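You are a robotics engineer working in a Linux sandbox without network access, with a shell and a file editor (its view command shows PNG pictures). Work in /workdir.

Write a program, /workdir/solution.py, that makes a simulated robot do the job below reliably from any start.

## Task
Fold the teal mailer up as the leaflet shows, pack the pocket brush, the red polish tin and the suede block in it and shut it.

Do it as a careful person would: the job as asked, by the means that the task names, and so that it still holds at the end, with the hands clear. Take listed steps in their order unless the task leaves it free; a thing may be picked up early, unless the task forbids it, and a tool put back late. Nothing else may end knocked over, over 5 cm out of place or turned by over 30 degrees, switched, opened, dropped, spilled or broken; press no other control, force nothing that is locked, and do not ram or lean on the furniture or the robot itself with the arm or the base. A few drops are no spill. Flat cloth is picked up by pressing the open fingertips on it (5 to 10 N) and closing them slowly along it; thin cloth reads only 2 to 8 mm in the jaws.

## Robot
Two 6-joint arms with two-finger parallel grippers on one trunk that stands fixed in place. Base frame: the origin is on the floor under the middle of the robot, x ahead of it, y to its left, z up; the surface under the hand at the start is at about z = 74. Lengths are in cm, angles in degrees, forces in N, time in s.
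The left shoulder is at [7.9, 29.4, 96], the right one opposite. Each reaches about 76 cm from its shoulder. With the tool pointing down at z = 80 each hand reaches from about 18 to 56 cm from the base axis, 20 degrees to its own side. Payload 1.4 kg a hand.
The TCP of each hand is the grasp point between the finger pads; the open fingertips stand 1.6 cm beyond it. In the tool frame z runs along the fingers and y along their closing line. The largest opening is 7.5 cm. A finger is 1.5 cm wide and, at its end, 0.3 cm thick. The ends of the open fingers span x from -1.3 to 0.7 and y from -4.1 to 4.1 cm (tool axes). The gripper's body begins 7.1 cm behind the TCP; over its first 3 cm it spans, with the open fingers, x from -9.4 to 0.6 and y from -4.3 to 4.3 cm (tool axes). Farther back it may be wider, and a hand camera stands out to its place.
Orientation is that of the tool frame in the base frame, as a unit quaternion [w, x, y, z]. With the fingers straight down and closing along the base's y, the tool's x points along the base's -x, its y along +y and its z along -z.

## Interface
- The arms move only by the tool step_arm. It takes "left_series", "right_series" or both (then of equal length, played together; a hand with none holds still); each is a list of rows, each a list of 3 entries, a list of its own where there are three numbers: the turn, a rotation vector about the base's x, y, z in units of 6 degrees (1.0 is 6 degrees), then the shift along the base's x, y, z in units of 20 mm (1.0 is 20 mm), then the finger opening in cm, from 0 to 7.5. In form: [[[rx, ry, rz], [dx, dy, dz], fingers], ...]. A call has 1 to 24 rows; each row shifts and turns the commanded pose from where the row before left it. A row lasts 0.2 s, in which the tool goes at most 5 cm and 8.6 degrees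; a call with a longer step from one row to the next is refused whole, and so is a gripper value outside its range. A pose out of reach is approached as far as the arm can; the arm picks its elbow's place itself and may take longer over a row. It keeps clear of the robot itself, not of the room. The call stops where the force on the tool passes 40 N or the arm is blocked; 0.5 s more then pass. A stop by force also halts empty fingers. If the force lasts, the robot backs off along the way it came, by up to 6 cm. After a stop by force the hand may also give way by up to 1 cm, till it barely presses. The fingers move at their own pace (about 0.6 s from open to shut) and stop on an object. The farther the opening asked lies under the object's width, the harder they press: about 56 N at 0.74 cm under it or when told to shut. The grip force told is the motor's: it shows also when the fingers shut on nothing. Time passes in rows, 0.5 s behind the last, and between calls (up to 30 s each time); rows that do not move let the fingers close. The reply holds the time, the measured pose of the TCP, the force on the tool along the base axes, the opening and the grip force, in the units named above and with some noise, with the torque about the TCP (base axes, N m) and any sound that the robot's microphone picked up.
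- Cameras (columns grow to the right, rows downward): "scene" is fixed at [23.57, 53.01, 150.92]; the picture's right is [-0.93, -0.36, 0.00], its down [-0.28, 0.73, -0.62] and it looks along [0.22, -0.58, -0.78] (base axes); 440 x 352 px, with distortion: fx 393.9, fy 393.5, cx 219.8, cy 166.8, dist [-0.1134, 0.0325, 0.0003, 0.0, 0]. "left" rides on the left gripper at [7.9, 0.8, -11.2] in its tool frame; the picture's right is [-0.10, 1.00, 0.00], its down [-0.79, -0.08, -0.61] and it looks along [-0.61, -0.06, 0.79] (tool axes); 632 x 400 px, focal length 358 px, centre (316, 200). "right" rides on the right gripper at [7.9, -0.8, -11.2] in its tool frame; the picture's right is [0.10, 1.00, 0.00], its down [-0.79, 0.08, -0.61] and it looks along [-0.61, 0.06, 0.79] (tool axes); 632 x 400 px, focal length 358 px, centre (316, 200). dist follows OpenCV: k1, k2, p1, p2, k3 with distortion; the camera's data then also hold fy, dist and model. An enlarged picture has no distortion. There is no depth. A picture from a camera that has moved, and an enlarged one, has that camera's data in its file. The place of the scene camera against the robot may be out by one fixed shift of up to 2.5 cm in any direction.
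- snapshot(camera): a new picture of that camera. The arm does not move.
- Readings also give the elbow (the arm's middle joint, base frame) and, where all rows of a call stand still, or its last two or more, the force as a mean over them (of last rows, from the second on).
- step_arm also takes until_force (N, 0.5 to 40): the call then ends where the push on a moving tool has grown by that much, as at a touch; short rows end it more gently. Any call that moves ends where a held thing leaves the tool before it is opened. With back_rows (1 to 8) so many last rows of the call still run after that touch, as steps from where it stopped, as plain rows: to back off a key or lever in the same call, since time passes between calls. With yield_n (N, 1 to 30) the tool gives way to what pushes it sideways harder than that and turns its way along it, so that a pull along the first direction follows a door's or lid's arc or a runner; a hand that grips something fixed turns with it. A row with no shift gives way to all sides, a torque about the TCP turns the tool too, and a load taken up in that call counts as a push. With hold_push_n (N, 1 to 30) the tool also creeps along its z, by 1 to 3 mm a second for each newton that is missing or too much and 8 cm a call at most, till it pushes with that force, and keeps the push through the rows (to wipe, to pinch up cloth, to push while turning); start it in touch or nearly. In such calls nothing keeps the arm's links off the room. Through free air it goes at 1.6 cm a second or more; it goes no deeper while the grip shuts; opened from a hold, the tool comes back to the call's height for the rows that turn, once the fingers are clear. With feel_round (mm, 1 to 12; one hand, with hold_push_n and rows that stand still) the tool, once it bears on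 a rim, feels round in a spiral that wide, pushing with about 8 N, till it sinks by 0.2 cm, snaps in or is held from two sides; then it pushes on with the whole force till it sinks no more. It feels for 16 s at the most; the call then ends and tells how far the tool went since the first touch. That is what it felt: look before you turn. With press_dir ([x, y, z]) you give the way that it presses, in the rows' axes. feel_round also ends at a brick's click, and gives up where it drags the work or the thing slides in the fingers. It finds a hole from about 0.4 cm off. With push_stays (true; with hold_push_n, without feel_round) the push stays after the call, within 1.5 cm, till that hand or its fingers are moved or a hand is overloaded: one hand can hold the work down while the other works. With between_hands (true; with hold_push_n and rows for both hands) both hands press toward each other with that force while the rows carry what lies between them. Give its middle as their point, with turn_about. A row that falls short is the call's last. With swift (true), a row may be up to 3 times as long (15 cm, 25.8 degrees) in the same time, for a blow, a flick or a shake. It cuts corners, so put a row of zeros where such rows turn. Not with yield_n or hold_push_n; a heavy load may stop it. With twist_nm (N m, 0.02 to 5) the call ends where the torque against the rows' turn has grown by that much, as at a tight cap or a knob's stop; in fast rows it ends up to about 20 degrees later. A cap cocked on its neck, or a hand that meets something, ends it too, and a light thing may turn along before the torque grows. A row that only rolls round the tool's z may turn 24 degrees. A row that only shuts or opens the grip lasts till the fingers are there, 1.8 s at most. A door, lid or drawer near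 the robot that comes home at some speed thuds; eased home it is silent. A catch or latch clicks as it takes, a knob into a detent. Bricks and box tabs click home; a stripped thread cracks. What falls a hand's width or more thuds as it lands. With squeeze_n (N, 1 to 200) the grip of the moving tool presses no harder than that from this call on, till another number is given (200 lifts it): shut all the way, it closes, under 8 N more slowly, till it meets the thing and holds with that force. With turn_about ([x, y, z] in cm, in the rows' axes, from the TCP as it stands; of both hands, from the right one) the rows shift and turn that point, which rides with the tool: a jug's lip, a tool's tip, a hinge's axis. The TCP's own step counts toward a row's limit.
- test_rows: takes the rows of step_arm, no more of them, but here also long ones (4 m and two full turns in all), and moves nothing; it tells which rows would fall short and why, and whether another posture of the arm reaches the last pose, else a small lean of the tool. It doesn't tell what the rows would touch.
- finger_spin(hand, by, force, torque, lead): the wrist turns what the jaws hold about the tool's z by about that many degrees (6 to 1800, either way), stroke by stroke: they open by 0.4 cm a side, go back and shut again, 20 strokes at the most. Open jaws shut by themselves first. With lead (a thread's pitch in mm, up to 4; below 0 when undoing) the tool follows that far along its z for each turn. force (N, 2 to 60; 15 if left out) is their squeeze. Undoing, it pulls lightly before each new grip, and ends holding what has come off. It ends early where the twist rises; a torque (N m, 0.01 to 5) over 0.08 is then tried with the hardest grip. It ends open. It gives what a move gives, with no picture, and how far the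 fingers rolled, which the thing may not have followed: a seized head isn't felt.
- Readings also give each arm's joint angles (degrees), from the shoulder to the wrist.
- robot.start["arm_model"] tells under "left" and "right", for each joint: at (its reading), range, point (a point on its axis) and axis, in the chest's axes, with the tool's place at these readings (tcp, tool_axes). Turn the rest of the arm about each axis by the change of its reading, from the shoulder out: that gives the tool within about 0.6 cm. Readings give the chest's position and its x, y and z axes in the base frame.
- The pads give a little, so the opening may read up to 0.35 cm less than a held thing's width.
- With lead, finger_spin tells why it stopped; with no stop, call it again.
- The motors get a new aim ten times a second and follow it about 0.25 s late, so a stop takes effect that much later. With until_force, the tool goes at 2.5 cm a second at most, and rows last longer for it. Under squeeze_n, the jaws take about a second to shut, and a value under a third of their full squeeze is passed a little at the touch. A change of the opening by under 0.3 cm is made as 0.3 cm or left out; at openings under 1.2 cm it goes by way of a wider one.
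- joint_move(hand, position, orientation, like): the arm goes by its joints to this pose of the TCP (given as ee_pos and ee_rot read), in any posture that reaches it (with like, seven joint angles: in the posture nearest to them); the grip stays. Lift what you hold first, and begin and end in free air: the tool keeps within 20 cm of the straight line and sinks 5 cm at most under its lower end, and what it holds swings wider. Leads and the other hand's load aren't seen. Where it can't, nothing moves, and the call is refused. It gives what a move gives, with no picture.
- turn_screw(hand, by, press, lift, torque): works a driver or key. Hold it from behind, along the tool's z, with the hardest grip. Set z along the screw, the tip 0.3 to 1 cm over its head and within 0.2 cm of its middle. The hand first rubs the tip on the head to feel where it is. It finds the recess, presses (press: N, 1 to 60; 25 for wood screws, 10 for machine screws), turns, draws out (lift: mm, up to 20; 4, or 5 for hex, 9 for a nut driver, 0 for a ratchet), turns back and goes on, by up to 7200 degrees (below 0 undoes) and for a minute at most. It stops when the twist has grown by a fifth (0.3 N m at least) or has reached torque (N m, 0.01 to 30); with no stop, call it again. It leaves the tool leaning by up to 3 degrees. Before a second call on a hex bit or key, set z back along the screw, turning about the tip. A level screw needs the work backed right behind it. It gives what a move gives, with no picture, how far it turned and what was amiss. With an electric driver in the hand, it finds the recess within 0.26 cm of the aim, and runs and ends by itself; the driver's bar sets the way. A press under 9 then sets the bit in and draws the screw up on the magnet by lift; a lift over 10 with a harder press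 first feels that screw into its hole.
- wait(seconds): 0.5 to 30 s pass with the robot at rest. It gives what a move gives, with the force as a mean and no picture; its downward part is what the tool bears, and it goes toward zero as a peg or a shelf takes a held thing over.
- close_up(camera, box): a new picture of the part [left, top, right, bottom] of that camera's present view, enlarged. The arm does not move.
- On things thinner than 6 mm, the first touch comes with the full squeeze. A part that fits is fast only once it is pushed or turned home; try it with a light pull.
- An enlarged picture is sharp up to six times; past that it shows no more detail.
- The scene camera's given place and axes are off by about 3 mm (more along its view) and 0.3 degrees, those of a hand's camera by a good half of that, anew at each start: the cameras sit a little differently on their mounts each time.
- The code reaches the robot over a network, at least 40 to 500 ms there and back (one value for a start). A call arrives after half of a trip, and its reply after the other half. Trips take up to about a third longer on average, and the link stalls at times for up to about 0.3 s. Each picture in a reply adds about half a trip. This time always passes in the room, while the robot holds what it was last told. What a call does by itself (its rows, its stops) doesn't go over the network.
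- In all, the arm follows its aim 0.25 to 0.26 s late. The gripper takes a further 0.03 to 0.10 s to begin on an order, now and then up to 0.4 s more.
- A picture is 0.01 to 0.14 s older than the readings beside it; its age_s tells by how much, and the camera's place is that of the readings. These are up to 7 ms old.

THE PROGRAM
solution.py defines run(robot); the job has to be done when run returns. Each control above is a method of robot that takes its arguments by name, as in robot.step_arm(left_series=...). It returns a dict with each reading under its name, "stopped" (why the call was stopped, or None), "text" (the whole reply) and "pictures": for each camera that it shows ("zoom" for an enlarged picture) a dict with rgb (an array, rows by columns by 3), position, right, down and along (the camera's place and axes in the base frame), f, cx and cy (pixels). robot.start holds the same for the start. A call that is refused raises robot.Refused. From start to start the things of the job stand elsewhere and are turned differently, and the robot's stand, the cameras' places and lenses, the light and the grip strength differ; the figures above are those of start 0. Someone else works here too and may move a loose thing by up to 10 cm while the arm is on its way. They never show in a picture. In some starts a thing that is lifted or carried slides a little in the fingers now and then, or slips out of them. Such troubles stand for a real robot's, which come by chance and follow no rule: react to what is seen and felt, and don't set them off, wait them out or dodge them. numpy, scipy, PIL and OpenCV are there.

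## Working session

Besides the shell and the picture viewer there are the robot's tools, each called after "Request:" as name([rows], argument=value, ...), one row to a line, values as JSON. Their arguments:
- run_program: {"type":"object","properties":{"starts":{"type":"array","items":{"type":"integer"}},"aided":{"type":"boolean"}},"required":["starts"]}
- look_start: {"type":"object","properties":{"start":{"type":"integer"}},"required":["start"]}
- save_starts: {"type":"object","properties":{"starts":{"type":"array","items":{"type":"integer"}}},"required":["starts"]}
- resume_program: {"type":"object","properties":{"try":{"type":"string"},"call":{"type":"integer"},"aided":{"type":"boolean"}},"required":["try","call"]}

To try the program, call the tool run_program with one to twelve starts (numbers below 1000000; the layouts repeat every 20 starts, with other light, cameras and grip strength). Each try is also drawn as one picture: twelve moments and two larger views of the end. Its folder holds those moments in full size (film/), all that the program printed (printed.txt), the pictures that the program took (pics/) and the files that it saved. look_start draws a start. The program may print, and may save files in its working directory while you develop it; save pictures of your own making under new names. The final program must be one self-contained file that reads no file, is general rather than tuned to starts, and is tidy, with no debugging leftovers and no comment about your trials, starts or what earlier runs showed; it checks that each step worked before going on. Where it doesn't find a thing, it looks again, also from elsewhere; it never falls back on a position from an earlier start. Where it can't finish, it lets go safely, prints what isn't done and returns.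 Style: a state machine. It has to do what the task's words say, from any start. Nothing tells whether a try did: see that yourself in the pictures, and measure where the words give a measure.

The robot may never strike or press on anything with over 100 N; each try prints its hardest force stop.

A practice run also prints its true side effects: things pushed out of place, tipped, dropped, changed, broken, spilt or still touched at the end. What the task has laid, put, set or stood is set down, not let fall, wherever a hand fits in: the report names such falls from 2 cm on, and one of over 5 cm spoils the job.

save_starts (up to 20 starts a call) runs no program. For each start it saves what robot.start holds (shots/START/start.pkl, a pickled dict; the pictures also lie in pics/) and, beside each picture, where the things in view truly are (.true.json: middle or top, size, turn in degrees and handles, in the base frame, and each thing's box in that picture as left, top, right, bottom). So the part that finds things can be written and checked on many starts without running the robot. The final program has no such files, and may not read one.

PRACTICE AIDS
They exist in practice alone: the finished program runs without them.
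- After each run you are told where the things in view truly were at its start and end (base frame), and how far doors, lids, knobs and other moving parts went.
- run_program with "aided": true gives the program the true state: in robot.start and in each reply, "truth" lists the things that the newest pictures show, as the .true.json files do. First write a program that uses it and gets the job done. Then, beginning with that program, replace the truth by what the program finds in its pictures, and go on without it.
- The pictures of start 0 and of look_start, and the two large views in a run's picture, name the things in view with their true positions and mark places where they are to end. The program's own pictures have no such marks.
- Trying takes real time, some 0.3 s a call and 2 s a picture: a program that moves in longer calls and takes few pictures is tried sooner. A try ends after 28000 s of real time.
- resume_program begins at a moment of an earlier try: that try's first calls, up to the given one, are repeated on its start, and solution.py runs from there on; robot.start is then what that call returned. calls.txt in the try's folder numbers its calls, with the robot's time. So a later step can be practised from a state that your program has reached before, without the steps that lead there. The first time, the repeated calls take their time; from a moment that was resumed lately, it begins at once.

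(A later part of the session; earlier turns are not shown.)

Request:
run_program(starts=[9], aided=true)

```text
start 9: the program ran to its end; ended at 200 s after 104 calls; force stops 1, the hardest at 40 N; side effects: care box front is still touched; picture: runs/023_start9/film.png
truly, at the start (base frame, cm): teal mailer middle [41.1, -4.5, 74.1], turned -112.0 degrees; pocket brush middle [53.4, 19.4, 75.0], turned -10.0 degrees; teal mailer inside top [41.5, -4.6, 74.2], turned -112.0 degrees; red polish tin middle [65.1, -39.6, 74.9], turned 12.0 degrees; suede block middle [43.8, -28.6, 74.9], turned 52.0 degrees; teal mailer front wall middle [34.3, -1.7, 74.1], turned to 0.0 degrees (shut 90.0, open 0.0); teal mailer right inner wall middle [34.9, -19.5, 74.1], turned to -0.0 degrees (shut 90.0, open 0.0); teal mailer left front ear middle [38.2, 7.5, 74.1], turned to -0.0 degrees (shut 90.0, open 0.0); teal mailer right wall top middle [36.0, -17.0, 74.1], turned to -0.0 degrees (shut 90.0, open 0.0); teal mailer right outer wall middle [37.0, -14.4, 74.1], turned to -0.0 degrees (shut 90.0, open 0.0); teal mailer right front ear middle [30.6, -10.9, 74.1], turned to -0.0 degrees (shut 90.0, open 0.0); teal mailer right back ear middle [44.1, -16.4, 74.1], turned to 0.0 degrees (shut 90.0, open 0.0); teal mailer left outer wall middle [45.2, 5.4, 74.1], turned to -0.0 degrees (shut 90.0, open 0.0); teal mailer left wall top middle [46.3, 8.0, 74.1], turned to -0.0 degrees (shut 90.0, open 0.0); teal mailer right lid wing middle [51.4, -18.6, 74.1], turned to 0.0 degrees (shut 90.0, open 0.0); teal mailer left inner wall middle [47.3, 10.6, 74.1], turned to -0.0 degrees (shut 90.0, open 0.0)
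truly, at the end (base frame, cm): teal mailer middle [41.2, -4.5, 74.1], turned -112.0 degrees; pocket brush middle [53.4, 19.4, 75.0], turned -10.0 degrees; teal mailer inside top [41.6, -4.6, 74.2], turned -112.0 degrees; red polish tin middle [65.1, -39.6, 74.9], turned 12.0 degrees; suede block middle [43.8, -28.6, 74.9], turned 52.0 degrees; teal mailer left front ear middle [38.2, 7.5, 74.1], turned to 0.0 degrees (shut 90.0, open 0.0); teal mailer right front ear middle [30.7, -10.9, 74.1], turned to -0.0 degrees (shut 90.0, open 0.0); teal mailer front wall middle [34.3, -1.6, 74.1], turned to 0.0 degrees (shut 90.0, open 0.0); teal mailer right outer wall middle [37.1, -14.4, 74.1], turned to 0.0 degrees (shut 90.0, open 0.0); teal mailer left outer wall middle [45.2, 5.4, 74.1], turned to 0.0 degrees (shut 90.0, open 0.0); teal mailer right wall top middle [36.1, -17.0, 74.1], turned to -0.0 degrees (shut 90.0, open 0.0); teal mailer right inner wall middle [35.0, -19.5, 74.1], turned to -0.0 degrees (shut 90.0, open 0.0); teal mailer left wall top middle [46.3, 8.1, 74.1], turned to -0.0 degrees (shut 90.0, open 0.0); teal mailer left inner wall middle [47.4, 10.6, 74.1], turned to -0.0 degrees (shut 90.0, open 0.0); teal mailer left back ear middle [51.7, 2.0, 74.1], turned to 0.0 degrees (shut 90.0, open 0.0); teal mailer right back ear middle [44.2, -16.4, 74.1], turned to 0.0 degrees (shut 90.0, open 0.0)
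truly, parts that move: teal mailer front wall turns from 90 (shut) to 0 (open) degrees: 0 at the start, 0 to 0 on the way, 0 at the end; teal mailer right inner wall turns from 90 (shut) to 0 (open) degrees: -0 at the start, -0 to -0 on the way, -0 at the end; teal mailer left front ear turns from 90 (shut) to 0 (open) degrees: -0 at the start, -0 to -0 on the way, 0 at the end; teal mailer right wall top turns from 90 (shut) to 0 (open) degrees: -0 at the start, -0 to -0 on the way, -0 at the end; teal mailer right outer wall turns from 90 (shut) to 0 (open) degrees: -0 at the start, -0 to -0 on the way, 0 at the end; teal mailer right front ear turns from 90 (shut) to 0 (open) degrees: -0 at the start, -0 to 9.7 on the way, -0 at the end; teal mailer right back ear turns from 90 (shut) to 0 (open) degrees: 0 at the start, 0 to 0 on the way, 0 at the end; teal mailer left outer wall turns from 90 (shut) to 0 (open) degrees: -0 at the start, -0 to -0 on the way, 0 at the end
```

```bash
cd /workdir; cut -c1-200 $(ls -d runs/* | tail -1)/log.txt
```

```text
4 hold |l p[-6.4 6.3 0.1] e[-0.4 0.3 -0.4] F[ -0.2 -1.1 -19.8] g0.0 | M [0.  0.  0.1] y-22 t0 
3 2 [ -6.9 -13.   -0.1] push [ -6.9 -12.3   0. ] [-0.3  4.8 -6.5] lift [ -6.3 -11.    1. ] [-0.1  0.7  0.1] M [0.  0.  0.1] y-22 t0 
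3 3.5 [ -6.9 -13.   -0.1] push [ -6.9 -12.2   0. ] [-0.3  6.4 -6. ] lift [ -6.4 -10.7   0.9] [0.2 0.8 3.4] M [0.  0.  0.1] y-22 t0 RFE=1
3 5 [ -7.1 -13.3  -0.1] push [ -6.7 -12.2   0.1] [-0.6  7.6 -6.7] lift [-6.1 -9.6  1.2] [0.3 1.  2.8] M [0.  0.  0.1] y-22 t0 
3 7 [ -6.9 -13.1  -0.1] push [ -6.7 -12.1   0. ] [-0.5  9.6 -4.7] lift [ -6.7 -12.1   0.6] [0.1 6.8 2. ] M [0.  0.  0.1] y-22 t0 RFE=6
8 2 [ -6.9 -13.1  -0.1] push [ -7.  -12.8  -0.1] [-0.7  5.9 -7.5] lift [ -6.8 -12.3   0.5] [0.  2.1 1.1] M [0.  0.  0.1] y-22 t0 RFE=6
8 3.5 [ -7.  -13.   -0.1] push [ -6.9 -12.2  -0.1] [-0.4  6.5 -5.7] lift [ -6.9 -12.2   0.6] [0.3 3.4 1.8] M [0.  0.  0.1] y-22 t0 RFE=7
8 5 [ -7.1 -13.   -0.1] push [ -7.  -12.2  -0.1] [-0.3  8.  -6.3] lift [ -6.9 -12.2   0.7] [0.3 5.  0.6] M [-0.   0.1  0.1] y-22 t0 RFE=8
8 7 [ -7.2 -13.   -0.1] push [ -7.1 -12.2  -0. ] [-0.   9.5 -4.3] lift [ -7.  -12.2   0.8] [0.4 7.  0.5] M [0.  0.  0.1] y-22 t0 RFE=10
14 2 [ -7.1 -13.2  -0.2] push [ -6.9 -12.3  -0.1] [-0.4  5.6 -7.1] lift [ -6.4 -11.7   1. ] [-0.2  1.9 -1.3] M [0.  0.  0.1] y-22 t0 RFE=1
14 3.5 [ -7.3 -13.3  -0.1] push [ -7.  -12.3  -0. ] [-0.1  6.1 -4.7] lift [ -6.3 -11.    1.3] [-0.   1.9 -0.6] M [0.  0.  0.1] y-22 t0 RFE=1
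14 5 [ -7.3 -13.3  -0.1] push [ -7.  -12.2  -0. ] [-0.1  8.1 -6.1] lift [ -5.9 -10.    1.6] [0.  1.3 1.4] M [0.  0.  0.1] y-22 t0 
14 7 [ -7.3 -13.1  -0.1] push [ -7.  -12.2  -0. ] [ 0.1  8.8 -2.2] lift [-5.6 -8.9  1.9] [ 0.2 -0.3  5.3] M [0.1 0.  0.1] y-22 t0 
22 2 [ -7.4 -13.3  -0.1] push [ -7.  -12.3   0.1] [ 0.2  5.5 -5.3] lift [ -6.3 -11.4   1.1] [-0.3  1.  -0.7] M [0.  0.  0.1] y-22 t0 
22 3.5 [ -7.2 -13.2  -0.1] push [ -7.  -12.3  -0. ] [-0.   7.  -5.4] lift [ -6.1 -10.8   1.4] [0.1 0.7 1.2] M [0.  0.  0.1] y-22 t0 
22 5 [ -7.5 -13.4  -0.1] push [-5.4 -9.2  1.1] [-0.2  1.3 -0.2] lift [-5.7 -9.6  1.9] [ 0.  -0.   0.9] M [0.  0.  0.1] y-22 t0 
22 7 [ -7.  -13.   -0.1] push [-5.2 -8.3  1.7] [ 0.1  1.7 -0.4] lift [-5.3 -8.6  2.6] [-0.  -0.6  1.8] M [0.  0.  0.1] y-22 t0 
NOTE 86 [] {'right hand out of reach, approached as far as the arm can': "row 2 (row 2: the arm would meet the robot's body; short by 0.3 cm and 0.0 degrees)"}
30 2 [ -7.2 -13.4  -0.1] push [ -7.4 -13.1  -0.1] [ -0.7  12.3 -14.6] lift [ -6.7 -11.9   0.3] [ 0.1 -2.3  5.5] M [0.  0.  0.1] y-22 t0 
NOTE 89 ['stops so far: 1, the hardest at 40 N', 'stopped in row 8 (right hand): the force on the tool passed its limit at 40 N (the readings are from after the stop); the commanded pose is now the me
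STOP 89 stopped in row 8 (right hand): the force on the tool passed its limit at 40 N (the readings are from after the stop); the commanded pose is now the measured one
NOTE 90 ['stops so far: 1, the hardest at 40 N'] {'stops so far': '1, the hardest at 40 N'}
NOTE 91 ['stops so far: 1, the hardest at 40 N'] {'stops so far': '1, the hardest at 40 N'}
NOTE 92 ['stops so far: 1, the hardest at 40 N'] {'stops so far': '1, the hardest at 40 N'}
NOTE 93 ['stops so far: 1, the hardest at 40 N'] {'stops so far': '1, the hardest at 40 N'}
30 3.5 [ -7.4 -13.3  -0.1] push [ -5.8 -10.4   0.8] [-0.1  1.9 -1.2] lift [ -5.9 -10.6   1.6] [-0.  -0.8  1.9] M [0.1 0.  0.1] y-22 t0 
NOTE 94 ['stops so far: 1, the hardest at 40 N'] {'stops so far': '1, the hardest at 40 N'}
NOTE 95 ['stops so far: 1, the hardest at 40 N'] {'stops so far': '1, the hardest at 40 N'}
NOTE 96 ['stops so far: 1, the hardest at 40 N'] {'stops so far': '1, the hardest at 40 N'}
NOTE 97 ['stops so far: 1, the hardest at 40 N'] {'stops so far': '1, the hardest at 40 N'}
NOTE 98 ['stops so far: 1, the hardest at 40 N'] {'stops so far': '1, the hardest at 40 N'}
30 5 [ -7.2 -13.3  -0.1] push [-5.4 -9.6  1.1] [0.1 1.1 0.3] lift [-5.6 -9.8  2.1] [-0.  -0.8  1.6] M [0.  0.  0.1] y-22 t0 
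NOTE 99 ['stops so far: 1, the hardest at 40 N'] {'stops so far': '1, the hardest at 40 N'}
NOTE 100 ['stops so far: 1, the hardest at 40 N'] {'stops so far': '1, the hardest at 40 N'}
NOTE 101 ['stops so far: 1, the hardest at 40 N'] {'stops so far': '1, the hardest at 40 N'}
NOTE 102 ['stops so far: 1, the hardest at 40 N'] {'stops so far': '1, the hardest at 40 N'}
NOTE 103 ['stops so far: 1, the hardest at 40 N'] {'stops so far': '1, the hardest at 40 N'}
30 7 [ -7.3 -13.1  -0.1] push [-5.2 -9.3  1.4] [-0.6  3.2 -2.9] lift [-5.4 -9.1  2.5] [-0.1 -0.7  1.2] M [ 0.  -0.1  0.1] y-22 t0 
NOTE 104 ['stops so far: 1, the hardest at 40 N'] {'stops so far': '1, the hardest at 40 N'}
```

```bash
cd /workdir && ls && ls dev dev/src && wc -l dev/src/* dev/*.py
```

```text
dev
pics
runs
shots
solution.py
start0
view
dev:
b.sh
base0.py
base1.py
blank.py
cal1.py
cal2.py
cal3.py
cal4.py
calfit.pkl
e1.py
e2.py
e3.py
e4.py
fric.py
fric2.py
fric3.py
k.py
kin.py
kin0.py
model.py
mont.py
mount.py
reach.py
shape.py
src
stiff.py
stiff2.py
stiff3.py
tips.py
top.py
v.sh
x1.py
x2.py
x2b.py
x3.py
x4.py
x5.py
x6.py

dev/src:
a_base.py
x_harness.py
  245 dev/src/a_base.py
   56 dev/src/x_harness.py
   26 dev/base0.py
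   80 dev/base1.py
   39 dev/blank.py
   57 dev/cal1.py
   45 dev/cal2.py
   45 dev/cal3.py
   34 dev/cal4.py
   16 dev/e1.py
   27 dev/e2.py
   26 dev/e3.py
   26 dev/e4.py
   13 dev/fric.py
   10 dev/fric2.py
   19 dev/fric3.py
   40 dev/k.py
   48 dev/kin.py
   16 dev/kin0.py
   74 dev/model.py
   12 dev/mont.py
   19 dev/mount.py
   14 dev/reach.py
   26 dev/shape.py
   13 dev/stiff.py
   10 dev/stiff2.py
   19 dev/stiff3.py
   26 dev/tips.py
   14 dev/top.py
   22 dev/x1.py
   21 dev/x2.py
   20 dev/x2b.py
   14 dev/x3.py
   21 dev/x4.py
   28 dev/x5.py
   18 dev/x6.py
 1239 total
```

```bash
cd /workdir && cat dev/src/a_base.py
```

```text
"""Folds the teal mailer, packs brush, tin and block in it and shuts it.

Lengths are in cm and angles in degrees. A pose is (place, rotation matrix); a hand's place is the
point between its fingertips. The mailer's frame stands in the middle of its floor, with x toward
the lid and z up.
"""
import cv2
import numpy as np
from scipy.ndimage import map_coordinates
from scipy.optimize import least_squares
from scipy.spatial.transform import Rotation

TABLE = 74.0
LEFT, RIGHT = 1, -1
SIDE_NAME = {LEFT: 'left', RIGHT: 'right'}
X, Y, Z = np.eye(3)


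class Setback(Exception):
    """A step did not work."""


# ---------------------------------------------------------------- geometry

def sin(angle):
    return np.sin(np.radians(angle))


def cos(angle):
    return np.cos(np.radians(angle))


def bearing(vector):
    return np.degrees(np.arctan2(vector[1], vector[0]))


def wrapped(angle):
    return (angle + 180) % 360 - 180


def unit(vector):
    return np.asarray(vector, float) / np.linalg.norm(vector)


def turn(vector):
    """Rotation matrix of a rotation vector."""
    return cv2.Rodrigues(np.radians(np.asarray(vector, float)))[0]


def turn_between(start, end):
    """Rotation vector that takes one orientation to another."""
    return Rotation.from_matrix(end @ start.T).as_rotvec(degrees=True)


def pointing(fingers, camera):
    """Orientation of a hand whose fingers point one way and whose camera stands out the other."""
    z = unit(fingers)
    x = unit(camera - z * (z @ camera))
    return np.column_stack([x, np.cross(z, x), z])


# ---------------------------------------------------------------- arms

FINGERTIP = np.array([0, 0, 1.6])
WRIST_TO_TCP = np.array([4.4, 0, 16.64])
FLANGE = np.array([[0, 0, 1], [0, 1, 0], [-1, 0, 0]], float)
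JOINT_LOW = np.array([-148, -88, 2, -88, 2, -118.0])
JOINT_HIGH = np.array([173, 118, 175, 88, 178, 118.0])
JOINT_PLAY = np.array([0.27, 0.85, 0.47, 0.35, 0.42, 0.41])
JOINT_STIFFNESS = np.radians([80, 80, 80, 12, 11, 10]) * 100  # N cm a degree
OPEN = 7.5
NO_PUSH = np.zeros(3)


def shoulder(side):
    return np.array([6.0, 30.0 * side, 96.0])


def arm_chain(side, q):
    """Elbow, forearm's end, wrist, TCP and tool orientation at these joint angles."""
    R = turn(-side * q[0] * Z)
    place = shoulder(side) + R @ [2, 0, 0]
    R = R @ turn(q[1] * Y)
    elbow = place + R @ [0, 0, 26.4]
    R = R @ turn((q[2] - 90) * Y)
    forearm = elbow + R @ [24.5, 0, 6]
    R = R @ turn(q[3] * Y)
    wrist = forearm + R @ [7.4, 0, 0]
    R = R @ turn(side * (q[4] - 90) * Z) @ turn(-side * q[5] * X) @ FLANGE
    return elbow, forearm, wrist, wrist + R @ WRIST_TO_TCP, R


def arm_joints(side, tcp, R):
    """Joint angles that give this pose of the TCP, or None where it is out of reach."""
    wrist = tcp - R @ WRIST_TO_TCP - shoulder(side)
    swing = bearing(wrist)
    M = turn(-swing * Z) @ R @ FLANGE.T
    yaw = np.degrees(np.arcsin(np.clip(M[1, 0], -1, 1)))
    pitch = (bearing([M[0, 0], -M[2, 0]]) + 90) % 360 - 90
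    roll = bearing(((turn(pitch * Y) @ turn(yaw * Z)).T @ M)[1:, 1])
    out, up = np.hypot(*wrist[:2]) - 2 - 7.4 * cos(pitch), wrist[2] + 7.4 * sin(pitch)
    upper, lower = 26.4, np.hypot(24.5, 6)
    stretch = (out ** 2 + up ** 2 - upper ** 2 - lower ** 2) / (2 * upper * lower)
    if abs(stretch) > 1:
        return None
    bend = np.degrees(np.arccos(stretch))
    lift = bearing([up, out]) - bearing([upper + lower * cos(bend), lower * sin(bend)])
    elbow = bend + bearing([24.5, 6])
    return np.array([-side * swing, lift, elbow, pitch - lift - elbow + 90, 90 + side * yaw, -side * roll])


class Hand:
    """One arm: what it reads, what it was told, and by how much its readings are off."""

    def __init__(self, side, reply):
        self.side, self.name = side, SIDE_NAME[side]
        self.errors = np.zeros(15)  # joint zeros, shoulder's shift and turn, camera's turn
        self.camera_shift = np.zeros(3)
        self.finger = 0.0  # where on the closing line pushes act
        self.read(reply)
        self.rest()
        self.opening = min(self.gap, OPEN)

    def read(self, reply):
        rotation = Rotation.from_quat(np.roll(reply[f'{self.name}_ee_rot'], -1)).as_matrix()
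        self.reading = np.array(reply[f'{self.name}_ee_pos'], float), rotation
        self.q = arm_joints(self.side, *self.reading)
        if self.q is None:
            self.q = np.delete(reply[f'{self.name}_joint angles'], 2)
        self.gap = float(reply[f'{self.name}_finger_gap'])
        self.force = np.array(reply[f'{self.name}_contact_force'], float)

    def rest(self):
        """Takes the arm's present place as its aim."""
        self.aim, self.told, self.play, self.push = self.q.copy(), self.reading, np.zeros(6), NO_PUSH

    def pose_at(self, q, errors=None):
        errors = self.errors if errors is None else errors
        *_, tcp, R = arm_chain(self.side, q + errors[:6])
        lean, root = turn(errors[9:12]), shoulder(self.side)
        return root + errors[6:9] + lean @ (tcp + R @ FINGERTIP - root), lean @ R

    def joints_for(self, place, R, margin=1.0):
        """Readings at which the fingertips truly have this pose, or None."""
        back, root = turn(-self.errors[9:12]), shoulder(self.side)
        q = arm_joints(self.side, root + back @ (place - R @ FINGERTIP - root - self.errors[6:9]), back @ R)
        if q is None:
            return None
        q -= self.errors[:6]
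        return q if np.all(q > JOINT_LOW + margin) and np.all(q < JOINT_HIGH - margin) else None

    @property
    def pose(self):
        return self.pose_at(self.q)

    @property
    def goal(self):
        return self.pose_at(self.aim)

    def levers(self, q, finger=0.0):
        """How far a fingertip moves for a radian of each joint; finger is its place on the closing line."""
        def tip(angles):
            place, R = self.pose_at(angles)
            return place + finger * R[:, 1]
        return np.array([tip(q + 0.01 * step) - tip(q) for step in np.eye(6)]) / np.radians(0.01)

    @property
    def felt(self):
        """The force that the fingertip exerts, from how far the joints lag behind what they were told."""
        told = arm_joints(self.side, *self.told)
        lag = (self.aim if told is None else told) - self.q
        levers = self.levers(self.q, self.finger) / (JOINT_STIFFNESS * JOINT_PLAY)[:, None]
        return np.linalg.lstsq(levers, lag / JOINT_PLAY, rcond=None)[0]

    def row(self, q, opening, push):
        """The row of step_arm that takes the arm to q, led by as much as its joints stick and give."""
        self.play = np.clip(self.play + 8 * (q - self.aim), -JOINT_PLAY, JOINT_PLAY)
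        give = self.levers(q, self.finger) @ push / JOINT_STIFFNESS if push.any() else 0
        *_, tcp, R = arm_chain(self.side, q + self.play + give)
        row = [list(turn_between(self.told[1], R) / 6), list((tcp - self.told[0]) / 2), float(opening)]
        self.aim, self.told, self.opening, self.push = q, (tcp, R), opening, push
        return row

    def line(self, stops, pace, swivel=6.0):
        """(joints, opening, push) for each row of a straight way through the stops."""
        (place, R), opening, push, way = self.goal, self.opening, self.push, []
        for stop in stops:
            end, end_R, opening, end_push = (old if new is None else new
                                             for old, new in zip((place, R, opening, push), stop))
            twist = turn_between(R, end_R)
            count = max(np.linalg.norm(end - place) / pace, np.linalg.norm(twist) / swivel)
            count = max(1, int(np.ceil(max(count, np.linalg.norm(end_push - push) / 3) - 0.05)))
            for part in np.arange(1, count + 1) / count:
                q = self.joints_for(place + (end - place) * part, turn(twist * part) @ R)
                if q is None:
                    raise Setback(f'the {self.name} hand does not reach {np.round(end)}')
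                way.append((q, opening, push + (end_push - push) * part))
            place, R, push = end, end_R, end_push
        return way

    def swing(self, stops):
        """Like line, but by the joints: for long ways through free air."""
        q, opening, way = self.aim, self.opening, []
        for place, R, end_opening, _ in stops:
            end = self.joints_for(place, R)
            if end is None:
                raise Setback(f'the {self.name} hand does not reach {np.round(place)}')
            opening = opening if end_opening is None else end_opening
            poses = [self.pose_at(q + (end - q) * part) for part in np.linspace(0, 1, 9)]
            count = 8 * max(max(np.linalg.norm(b[0] - a[0]) / 3.2, np.linalg.norm(turn_between(a[1], b[1])) / 6.4)
                            for a, b in zip(poses, poses[1:]))
            count = max(1, int(np.ceil(count)))
            way += [(q + (end - q) * part, opening, NO_PUSH) for part in np.arange(1, count + 1) / count]
            q = end
        return way

    def stay(self, rows, opening=None):
        return [(self.aim, self.opening if opening is None else opening, self.push)] * rows


class Body:
    """Both arms."""

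    def __init__(self, robot):
        self.robot = robot
        self.hands = {side: Hand(side, robot.start) for side in (LEFT, RIGHT)}

    def play(self, ways, **options):
        """Plays the ways of one or both hands. Returns why the robot stopped short, or None."""
        length = max(map(len, ways.values()))
        for first in range(0, length, 24):
            series = {f'{hand.name}_series': [hand.row(*way[min(i, len(way) - 1)])
                                              for i in range(first, min(first + 24, length))]
                      for hand, way in ways.items()}
            reply = self.robot.step_arm(**series, **options)
            for hand in self.hands.values():
                hand.read(reply)
            stopped = reply['stopped'] or next((reply[key] for key in reply if 'out of reach' in key), None)
            if stopped:
                for hand in ways:
                    hand.rest()
                return stopped
        return None
```

```bash
cd /workdir && cat dev/src/x_harness.py dev/x5.py dev/x6.py dev/model.py dev/b.sh dev/v.sh
```

```text
import time, pickle
np.set_printoptions(precision=1,suppress=True,linewidth=170)
LOG=open('log.txt','w')
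def log(*a): print(*a,file=LOG); LOG.flush()
def short(n): return ''.join(w[0] for w in n[12:].split()).upper()
CAL={0:{1:[0.44,0.11,0.39,-0.84,2.27,2.14,-0.24,-0.14,0.09,0.24,-0.41,-0.11,0.24,-0.05,-0.11,0.1,0.04,-0.01],-1:[0.01,0.16,1.02,1.3,-0.03,-0.48,0.96,-0.12,-0.09,-0.22,-0.69,0.,-0.5,-0.04,0.31,-0.07,-0.18,-0.11]},
9:{1:[1.14,0.38,-0.19,-3.57,3.73,-2.97,-1.53,-0.22,0.27,0.23,-0.63,-0.29,0.02,-0.06,0.25,0.09,-0.05,0.04],-1:[-0.03,0.14,0.2,3.68,0.87,3.11,1.42,-0.06,-0.3,0.07,-0.4,-0.01,-0.23,-0.11,0.32,-0.04,-0.22,-0.05]},
14:{1:[-0.02,-0.35,0.53,-1.19,0.27,1.32,-0.39,0.01,0.01,0.16,-0.1,0.01,0.13,0.01,-0.03,0.16,-0.11,-0.01],-1:[0.11,-0.3,0.56,2.39,0.18,0.77,1.15,-0.05,-0.15,-0.26,-0.04,0.03,-0.16,-0.1,0.21,0.09,-0.13,0.03]}}
class Spy:
    def __init__(s,robot):
        s.robot=robot; s.start=robot.start; s.Refused=robot.Refused; s.T={}; s.n=0; s.upd(robot.start)
    def upd(s,r):
        for t in r.get('truth',[]): s.T[t['name']]=t
        s.now={t['name'] for t in r.get('truth',[])}; s.r=r
        extra=[l for l in r.get('text','').split('\n') if not l.startswith(('left','right','chest','time','truth')) and l.strip()]
        extra=[l for l in extra if not l.startswith(('picture','camera','Picture'))]
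        odd=[k for k in r if not k.startswith(('left_','right_','chest','time','truth','text','pictures','stopped','left joints','right joints','arm_model'))]
        if (extra or odd) and 'pictures' in r and not r['pictures']: log('NOTE',s.n,extra,{k:r[k] for k in odd})
        if r.get('stopped'): log('STOP',s.n,r['stopped'])
    def __getattr__(s,k):
        def f(**kw):
            r=getattr(s.robot,k)(**kw); s.n+=1; s.upd(r); return r
        return f
def proj(c,P):
    d=np.atleast_2d(P)-c['position']; z=d@c['along']; x=d@c['right']/z; y=d@c['down']/z
    if c.get('dist') is not None:
        r=x*x+y*y; k=1+c['dist'][0]*r+c['dist'][1]*r*r; x,y=x*k,y*k
    return np.c_[c['cx']+c['f']*x,c['cy']+c.get('fy',c['f'])*y]
class Lab:
    def __init__(s,robot,start):
        s.spy=Spy(robot); s.body=Body(s.spy); s.L,s.R=s.body.hands[1],s.body.hands[-1]; s.H=s.body.hands
        for k,h in s.H.items(): e=np.array(CAL[start][k]); h.errors=np.r_[e[:12],e[15:]]; h.camera_shift=e[12:15]
        s.sc=robot.start.get('pictures',{}).get('scene') or s.spy.snapshot(camera='scene')['pictures']['scene']
        if 'teal mailer' not in s.spy.T: s.spy.snapshot(camera='scene')
        s.find()
    def find(s):
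        m=s.spy.T['teal mailer']; s.o=np.r_[m['centre'][:2],74.]; s.M=turn((m['yaw']+90)*Z)
    def W(s,p,R=None,g=None,F=None): return (None if p is None else s.o+s.M@np.array(p,float),None if R is None else s.M@R,g,None if F is None else s.M@np.array(F,float))
    def go(s,h,*stops,pace=2.,**kw): return s.body.play({h:h.line([s.W(*t) for t in stops],pace)},**kw)
    def fly(s,h,*stops): return s.body.play({h:h.swing([s.W(*t) for t in stops])})
    def at(s,h): p,R=h.pose; return s.M.T@(p-s.o),s.M.T@R
    def tip(s,h): p,R=s.at(h); return p+h.finger*R[:,1]
    def state(s):
        T=s.spy.T; m=T.get('teal mailer'); o=''
        if m: o='M %s y%.0f t%s '%(s.M.T@(m['centre']-s.o),m['yaw']+90,m['tilt'])
        return o+' '.join('%s=%.0f'%(short(n),t['now']) for n,t in sorted(T.items()) if 'now' in t and n in s.spy.now and abs(t['now'])>.6)
    def show(s,tag,*hs):
        o='%d %s'%(s.spy.n,tag)
        for h in hs: o+=' |%s p%s e%s F%s g%.1f'%(h.name[0],s.tip(h),(h.pose[0]-h.goal[0])@s.M,h.felt@s.M,h.gap)
        log(o.replace('  ',' '),'|',s.state())
    def zoom(s,p=(0,0,2),w=16):
        P=s.o+s.M@p; u=proj(s.sc,P)[0]; w=max(37,w*s.sc['f']/np.linalg.norm(P-s.sc['position']))
        u=np.clip(u,[w,w*.8],[440-w,352-w*.8])
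        s.spy.close_up(camera='scene',box=[int(u[0]-w),int(u[1]-w*.8),int(u[0]+w),int(u[1]+w*.8)])
    def snap(s,c): return s.spy.snapshot(camera=c)['pictures'][c]
V=lambda *a: np.array(a,float)
def overfold(A,h,hinge,out,length,T,g,tag,top=175,push=7):
    sg=np.sign(T[:,1]@(Z-out)); off=T[:,1]*sg*(g/2+.25); h.finger=-sg*(g/2+.25)
    rad=lambda t: out*cos(t)+Z*sin(t)
    e=hinge+out*length
    A.go(h,(e+.6*out+1.5*Z+off,T,g),(e+.6*out+.3*Z+off,),pace=1.5)
    A.go(h,(e+.6*out-.1*Z+off,T,g,-2*Z),pace=.2); z=A.tip(h)[2]; o=hinge+z*Z+off
    A.go(h,(o+out*(length+.1),T,g,-2*out-1.5*Z),(None,None,None,-(push+1)*out-1.5*Z),pace=.2); A.show(tag+' push',h)
    for t in (10,25,40):
        A.go(h,(o+rad(t)*(length+.1),None,None,-push*rad(t/2)),pace=.15); A.show((tag,t),h)
    A.go(h,(o+rad(40)*(length+.1),None,None,V(0,0,0)),(o+rad(30)*(length+1.2),),(o+out*(length+1.2)+.4*Z,),pace=.8); A.show('free',h)
    d=T[:,2]*.9
    A.go(h,(o+rad(16)*(length+.1)+d,None,None,-3*out),pace=.3); A.show('in',h)
    for t in (30,45,60,75):
        A.go(h,(o+rad(t)*(length)+d,None,None,-3*rad(t/2)),pace=.4); A.show((tag,t),h)
    r=length-1.2
    for t in (90,110,130,150,165,top):
        A.go(h,(o+rad(t-8)*r+.3*rad(t-98),None,None,V(0,0,0)),(o+rad(t)*r+.3*rad(t-90),),pace=.5); A.show((tag,t),h)
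    A.go(h,(None,None,None,-6*Z)); A.show('press',h); A.zoom()
    A.go(h,(None,None,None,0*Z),*[(o+rad(t)*r+.3*rad(t-90),) for t in (150,130,110,90,70,50)],pace=.7); A.show('back',h); A.zoom()
def run(robot):
    A=Lab(robot,9); L,R=A.L,A.R
    T=pointing(V(0,sin(22),-cos(22)),V(-1,0,0))
    A.fly(R,([-3,-22,12],T,3))
    LH=pointing(V(0,-.6,-1),V(-1,0,0))
    A.fly(L,([-6,6,10],LH,0)); A.go(L,([-6,6,.5],)); A.go(L,([-6,6,.5],None,None,[0,0,-20]),pace=1); A.show('hold',L)
    overfold(A,R,V(-6.9,-7.84,0),V(0,-1,0),4.38,T,3,'ear',push=6)
    A.go(R,([-6.9,-16,6],),([-2.2,-21,6],)); A.find()
    overfold(A,R,V(-2.2,-13.77,0),V(0,-1,0),5,T,3,'inner',push=6)
def run(robot):
    A=Lab(robot,9); L,R=A.L,A.R
    LH=pointing(V(0,-.6,-1),V(-1,0,0))
    A.fly(R,([-3,-22,12],pointing(V(0,.3,-1),V(-1,0,0)),2))
    A.fly(L,([-6,6,10],LH,0)); A.go(L,([-6,6,.5],)); A.go(L,([-6,6,.5],None,None,[0,0,-20]),pace=1); A.show('hold',L)
    g=2; e=-12.22; a=-6.9
    for tilt in (3,8,14,22,30):
      for push in (2,3.5,5,7):
        A.find()
        T=pointing(V(0,sin(tilt),-cos(tilt)),V(-1,0,0))
        sg=np.sign(T[1,1]); off=T[:,1]*sg*(g/2+.25); R.finger=-sg*(g/2+.25)
        A.go(R,(V(a,e-.6,1.5)+off,T,g),(V(a,e-.6,.3)+off,),pace=1.5)
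        if tilt<8: off=T[:,1]*sg*(g/2+.25)
        A.go(R,(V(a,e-.6,-.1)+off,T,g,[0,0,-3]),pace=.2);  o=A.tip(R); z=o[2]
        A.go(R,(V(a,e-.1,z)+off,T,g,[0,2,-3]),(None,None,None,[0,push+2.5,-3]),pace=.2); p=A.tip(R); F=R.felt@A.M
        A.go(R,(None,None,None,[0,push,-1]),(V(a,e-.1,z+.7)+off,None,None,[0,push,0]),pace=.12); q=A.tip(R)
        log(tilt,push,o,'push',p,F,'lift',q,R.felt@A.M,A.state())
        A.go(R,(V(a,e-1.5,1.5)+off,None,None,[0,0,0]),(V(a,e+.8,2)+off,),(V(a,e+.8,.2)+off,None,None,[0,0,-4]),(V(a,e+.8,1.5)+off,None,None,[0,0,0]),pace=1)
import cv2
TABLE = 74.0
CARD = 0.16


def mirrored(points):
    return points + [(a, -b) for a, b in points[::-1]]


def build_panels():
    """name -> (parent, point on the hinge, hinge axis, outline), all on the flat blank."""
    notch = [(-10.01 + 1.05 * np.cos(t), 1.05 * np.sin(t)) for t in np.radians([15, 45, 70, 90])]
    corner = [(22.0 + 2.1 * np.sin(t), 4.72 + 2.1 * np.cos(t)) for t in np.radians([0, 22, 45, 68, 90])]
    ear = [(5.1, 7.84), (5.1, 11.85), (5.5, 12.22), (8.3, 12.22), (9.75, 9.75), (9.85, 7.84)]
    wing = [(10.25, 7.25), (10.3, 7.8), (10.55, 8.5), (11.37, 9.6), (12.68, 10.69), (14.15, 11.62),
            (17.45, 11.62), (18.95, 7.25)]
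    panels = {
        'base': (None, None, None, mirrored([(-4.85, 8.08), (4.85, 8.08)])),
        'front': ('base', (-4.85, 0), (0, 1), mirrored(notch + [(-10.01, 7.84), (-4.85, 7.84)])),
        'back': ('base', (4.85, 0), (0, -1), mirrored([(4.85, 7.84), (10.04, 7.84)])),
        'lid': ('back', (10.04, 0), (0, -1), mirrored([(10.04, 7.25), (19.43, 7.25)])),
        'tuck': ('lid', (19.43, 0), (0, -1), mirrored([(19.43, 6.82)] + corner)),
    }
    for side, s in SIDE.items():
        for name, parent, b, outline in (
                ('outer', 'base', 8.08, [(-4.9, 8.08), (-4.9, 13.28), (4.9, 13.28), (4.9, 8.08)]),
                ('top', side + ' outer', 13.28, [(-4.62, 13.28), (-4.6, 13.77), (4.6, 13.77), (4.62, 13.28)]),
                ('inner', side + ' top', 13.77, [(-4.6, 13.77), (-4.32, 18.76), (4.32, 18.76), (4.6, 13.77)]),
                ('front ear', 'front', 7.84, [(-a, b) for a, b in ear]),
                ('back ear', 'back', 7.84, ear),
                ('wing', 'lid', 7.25, wing)):
            panels[f'{side} {name}'] = (parent, (0, s * b), (s, 0), [(a, s * b) for a, b in outline])
    return panels


PANELS = build_panels()
CREASES = [name for name in PANELS if name != 'base']


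def turn(vector):
    """Rotation matrix of a rotation vector in degrees."""
    return cv2.Rodrigues(np.radians(np.asarray(vector, float)))[0]


def panel_frames(folds):
    """name -> (R, t) that carry a point of the flat blank to its folded place in the mailer's frame."""
    frames = {'base': (np.eye(3), np.array([0, 0, CARD / 2]))}
    for name in CREASES:
        parent, pivot, axis, _ = PANELS[name]
        R, t = frames[parent]
        pivot = np.array([*pivot, 0.0])
        own = turn(np.array([*axis, 0.0]) * folds.get(name, 0.0))
        frames[name] = (R @ own, t + R @ (pivot - own @ pivot))
    return frames


def edge_samples(spacing=0.45):
    """Points along every panel's outline: (panel index, place, outward direction) on the flat blank."""
    index, place, outward = [], [], []
    for i, (_, _, _, outline) in enumerate(PANELS.values()):
        poly = np.array(outline, float)
        following = np.roll(poly, -1, axis=0)
        sense = np.sign(np.sum(poly[:, 0] * following[:, 1] - poly[:, 1] * following[:, 0]))
        for p, q in zip(poly, following):
            length = np.linalg.norm(q - p)
            count = int(round(length / spacing))
            for k in range(count):
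                index.append(i)
                place.append([*(p + (q - p) * (k + 0.5) / count), 0])
                outward.append([sense * (q - p)[1] / length, -sense * (q - p)[0] / length, 0])
    return np.array(index), np.array(place), np.array(outward)


EDGE_PANEL, EDGE_PLACE, EDGE_OUT = edge_samples()
#!/bin/bash
cd /workdir; cat dev/src/[a-w]_*.py dev/src/x_harness.py dev/$1.py > solution.py; python3 -c "import ast;ast.parse(open('solution.py').read())"
#!/bin/bash
# v.sh cols scale : log + montage of last run
cd /workdir; R=$(ls -d runs/* | tail -1); cat $R/log.txt; grep -A12 Traceback $R/printed.txt; python3 dev/mont.py view/a.png ${1:-3} ${2:-1} $(ls $R/pics/*.png | grep -v /000_)
```

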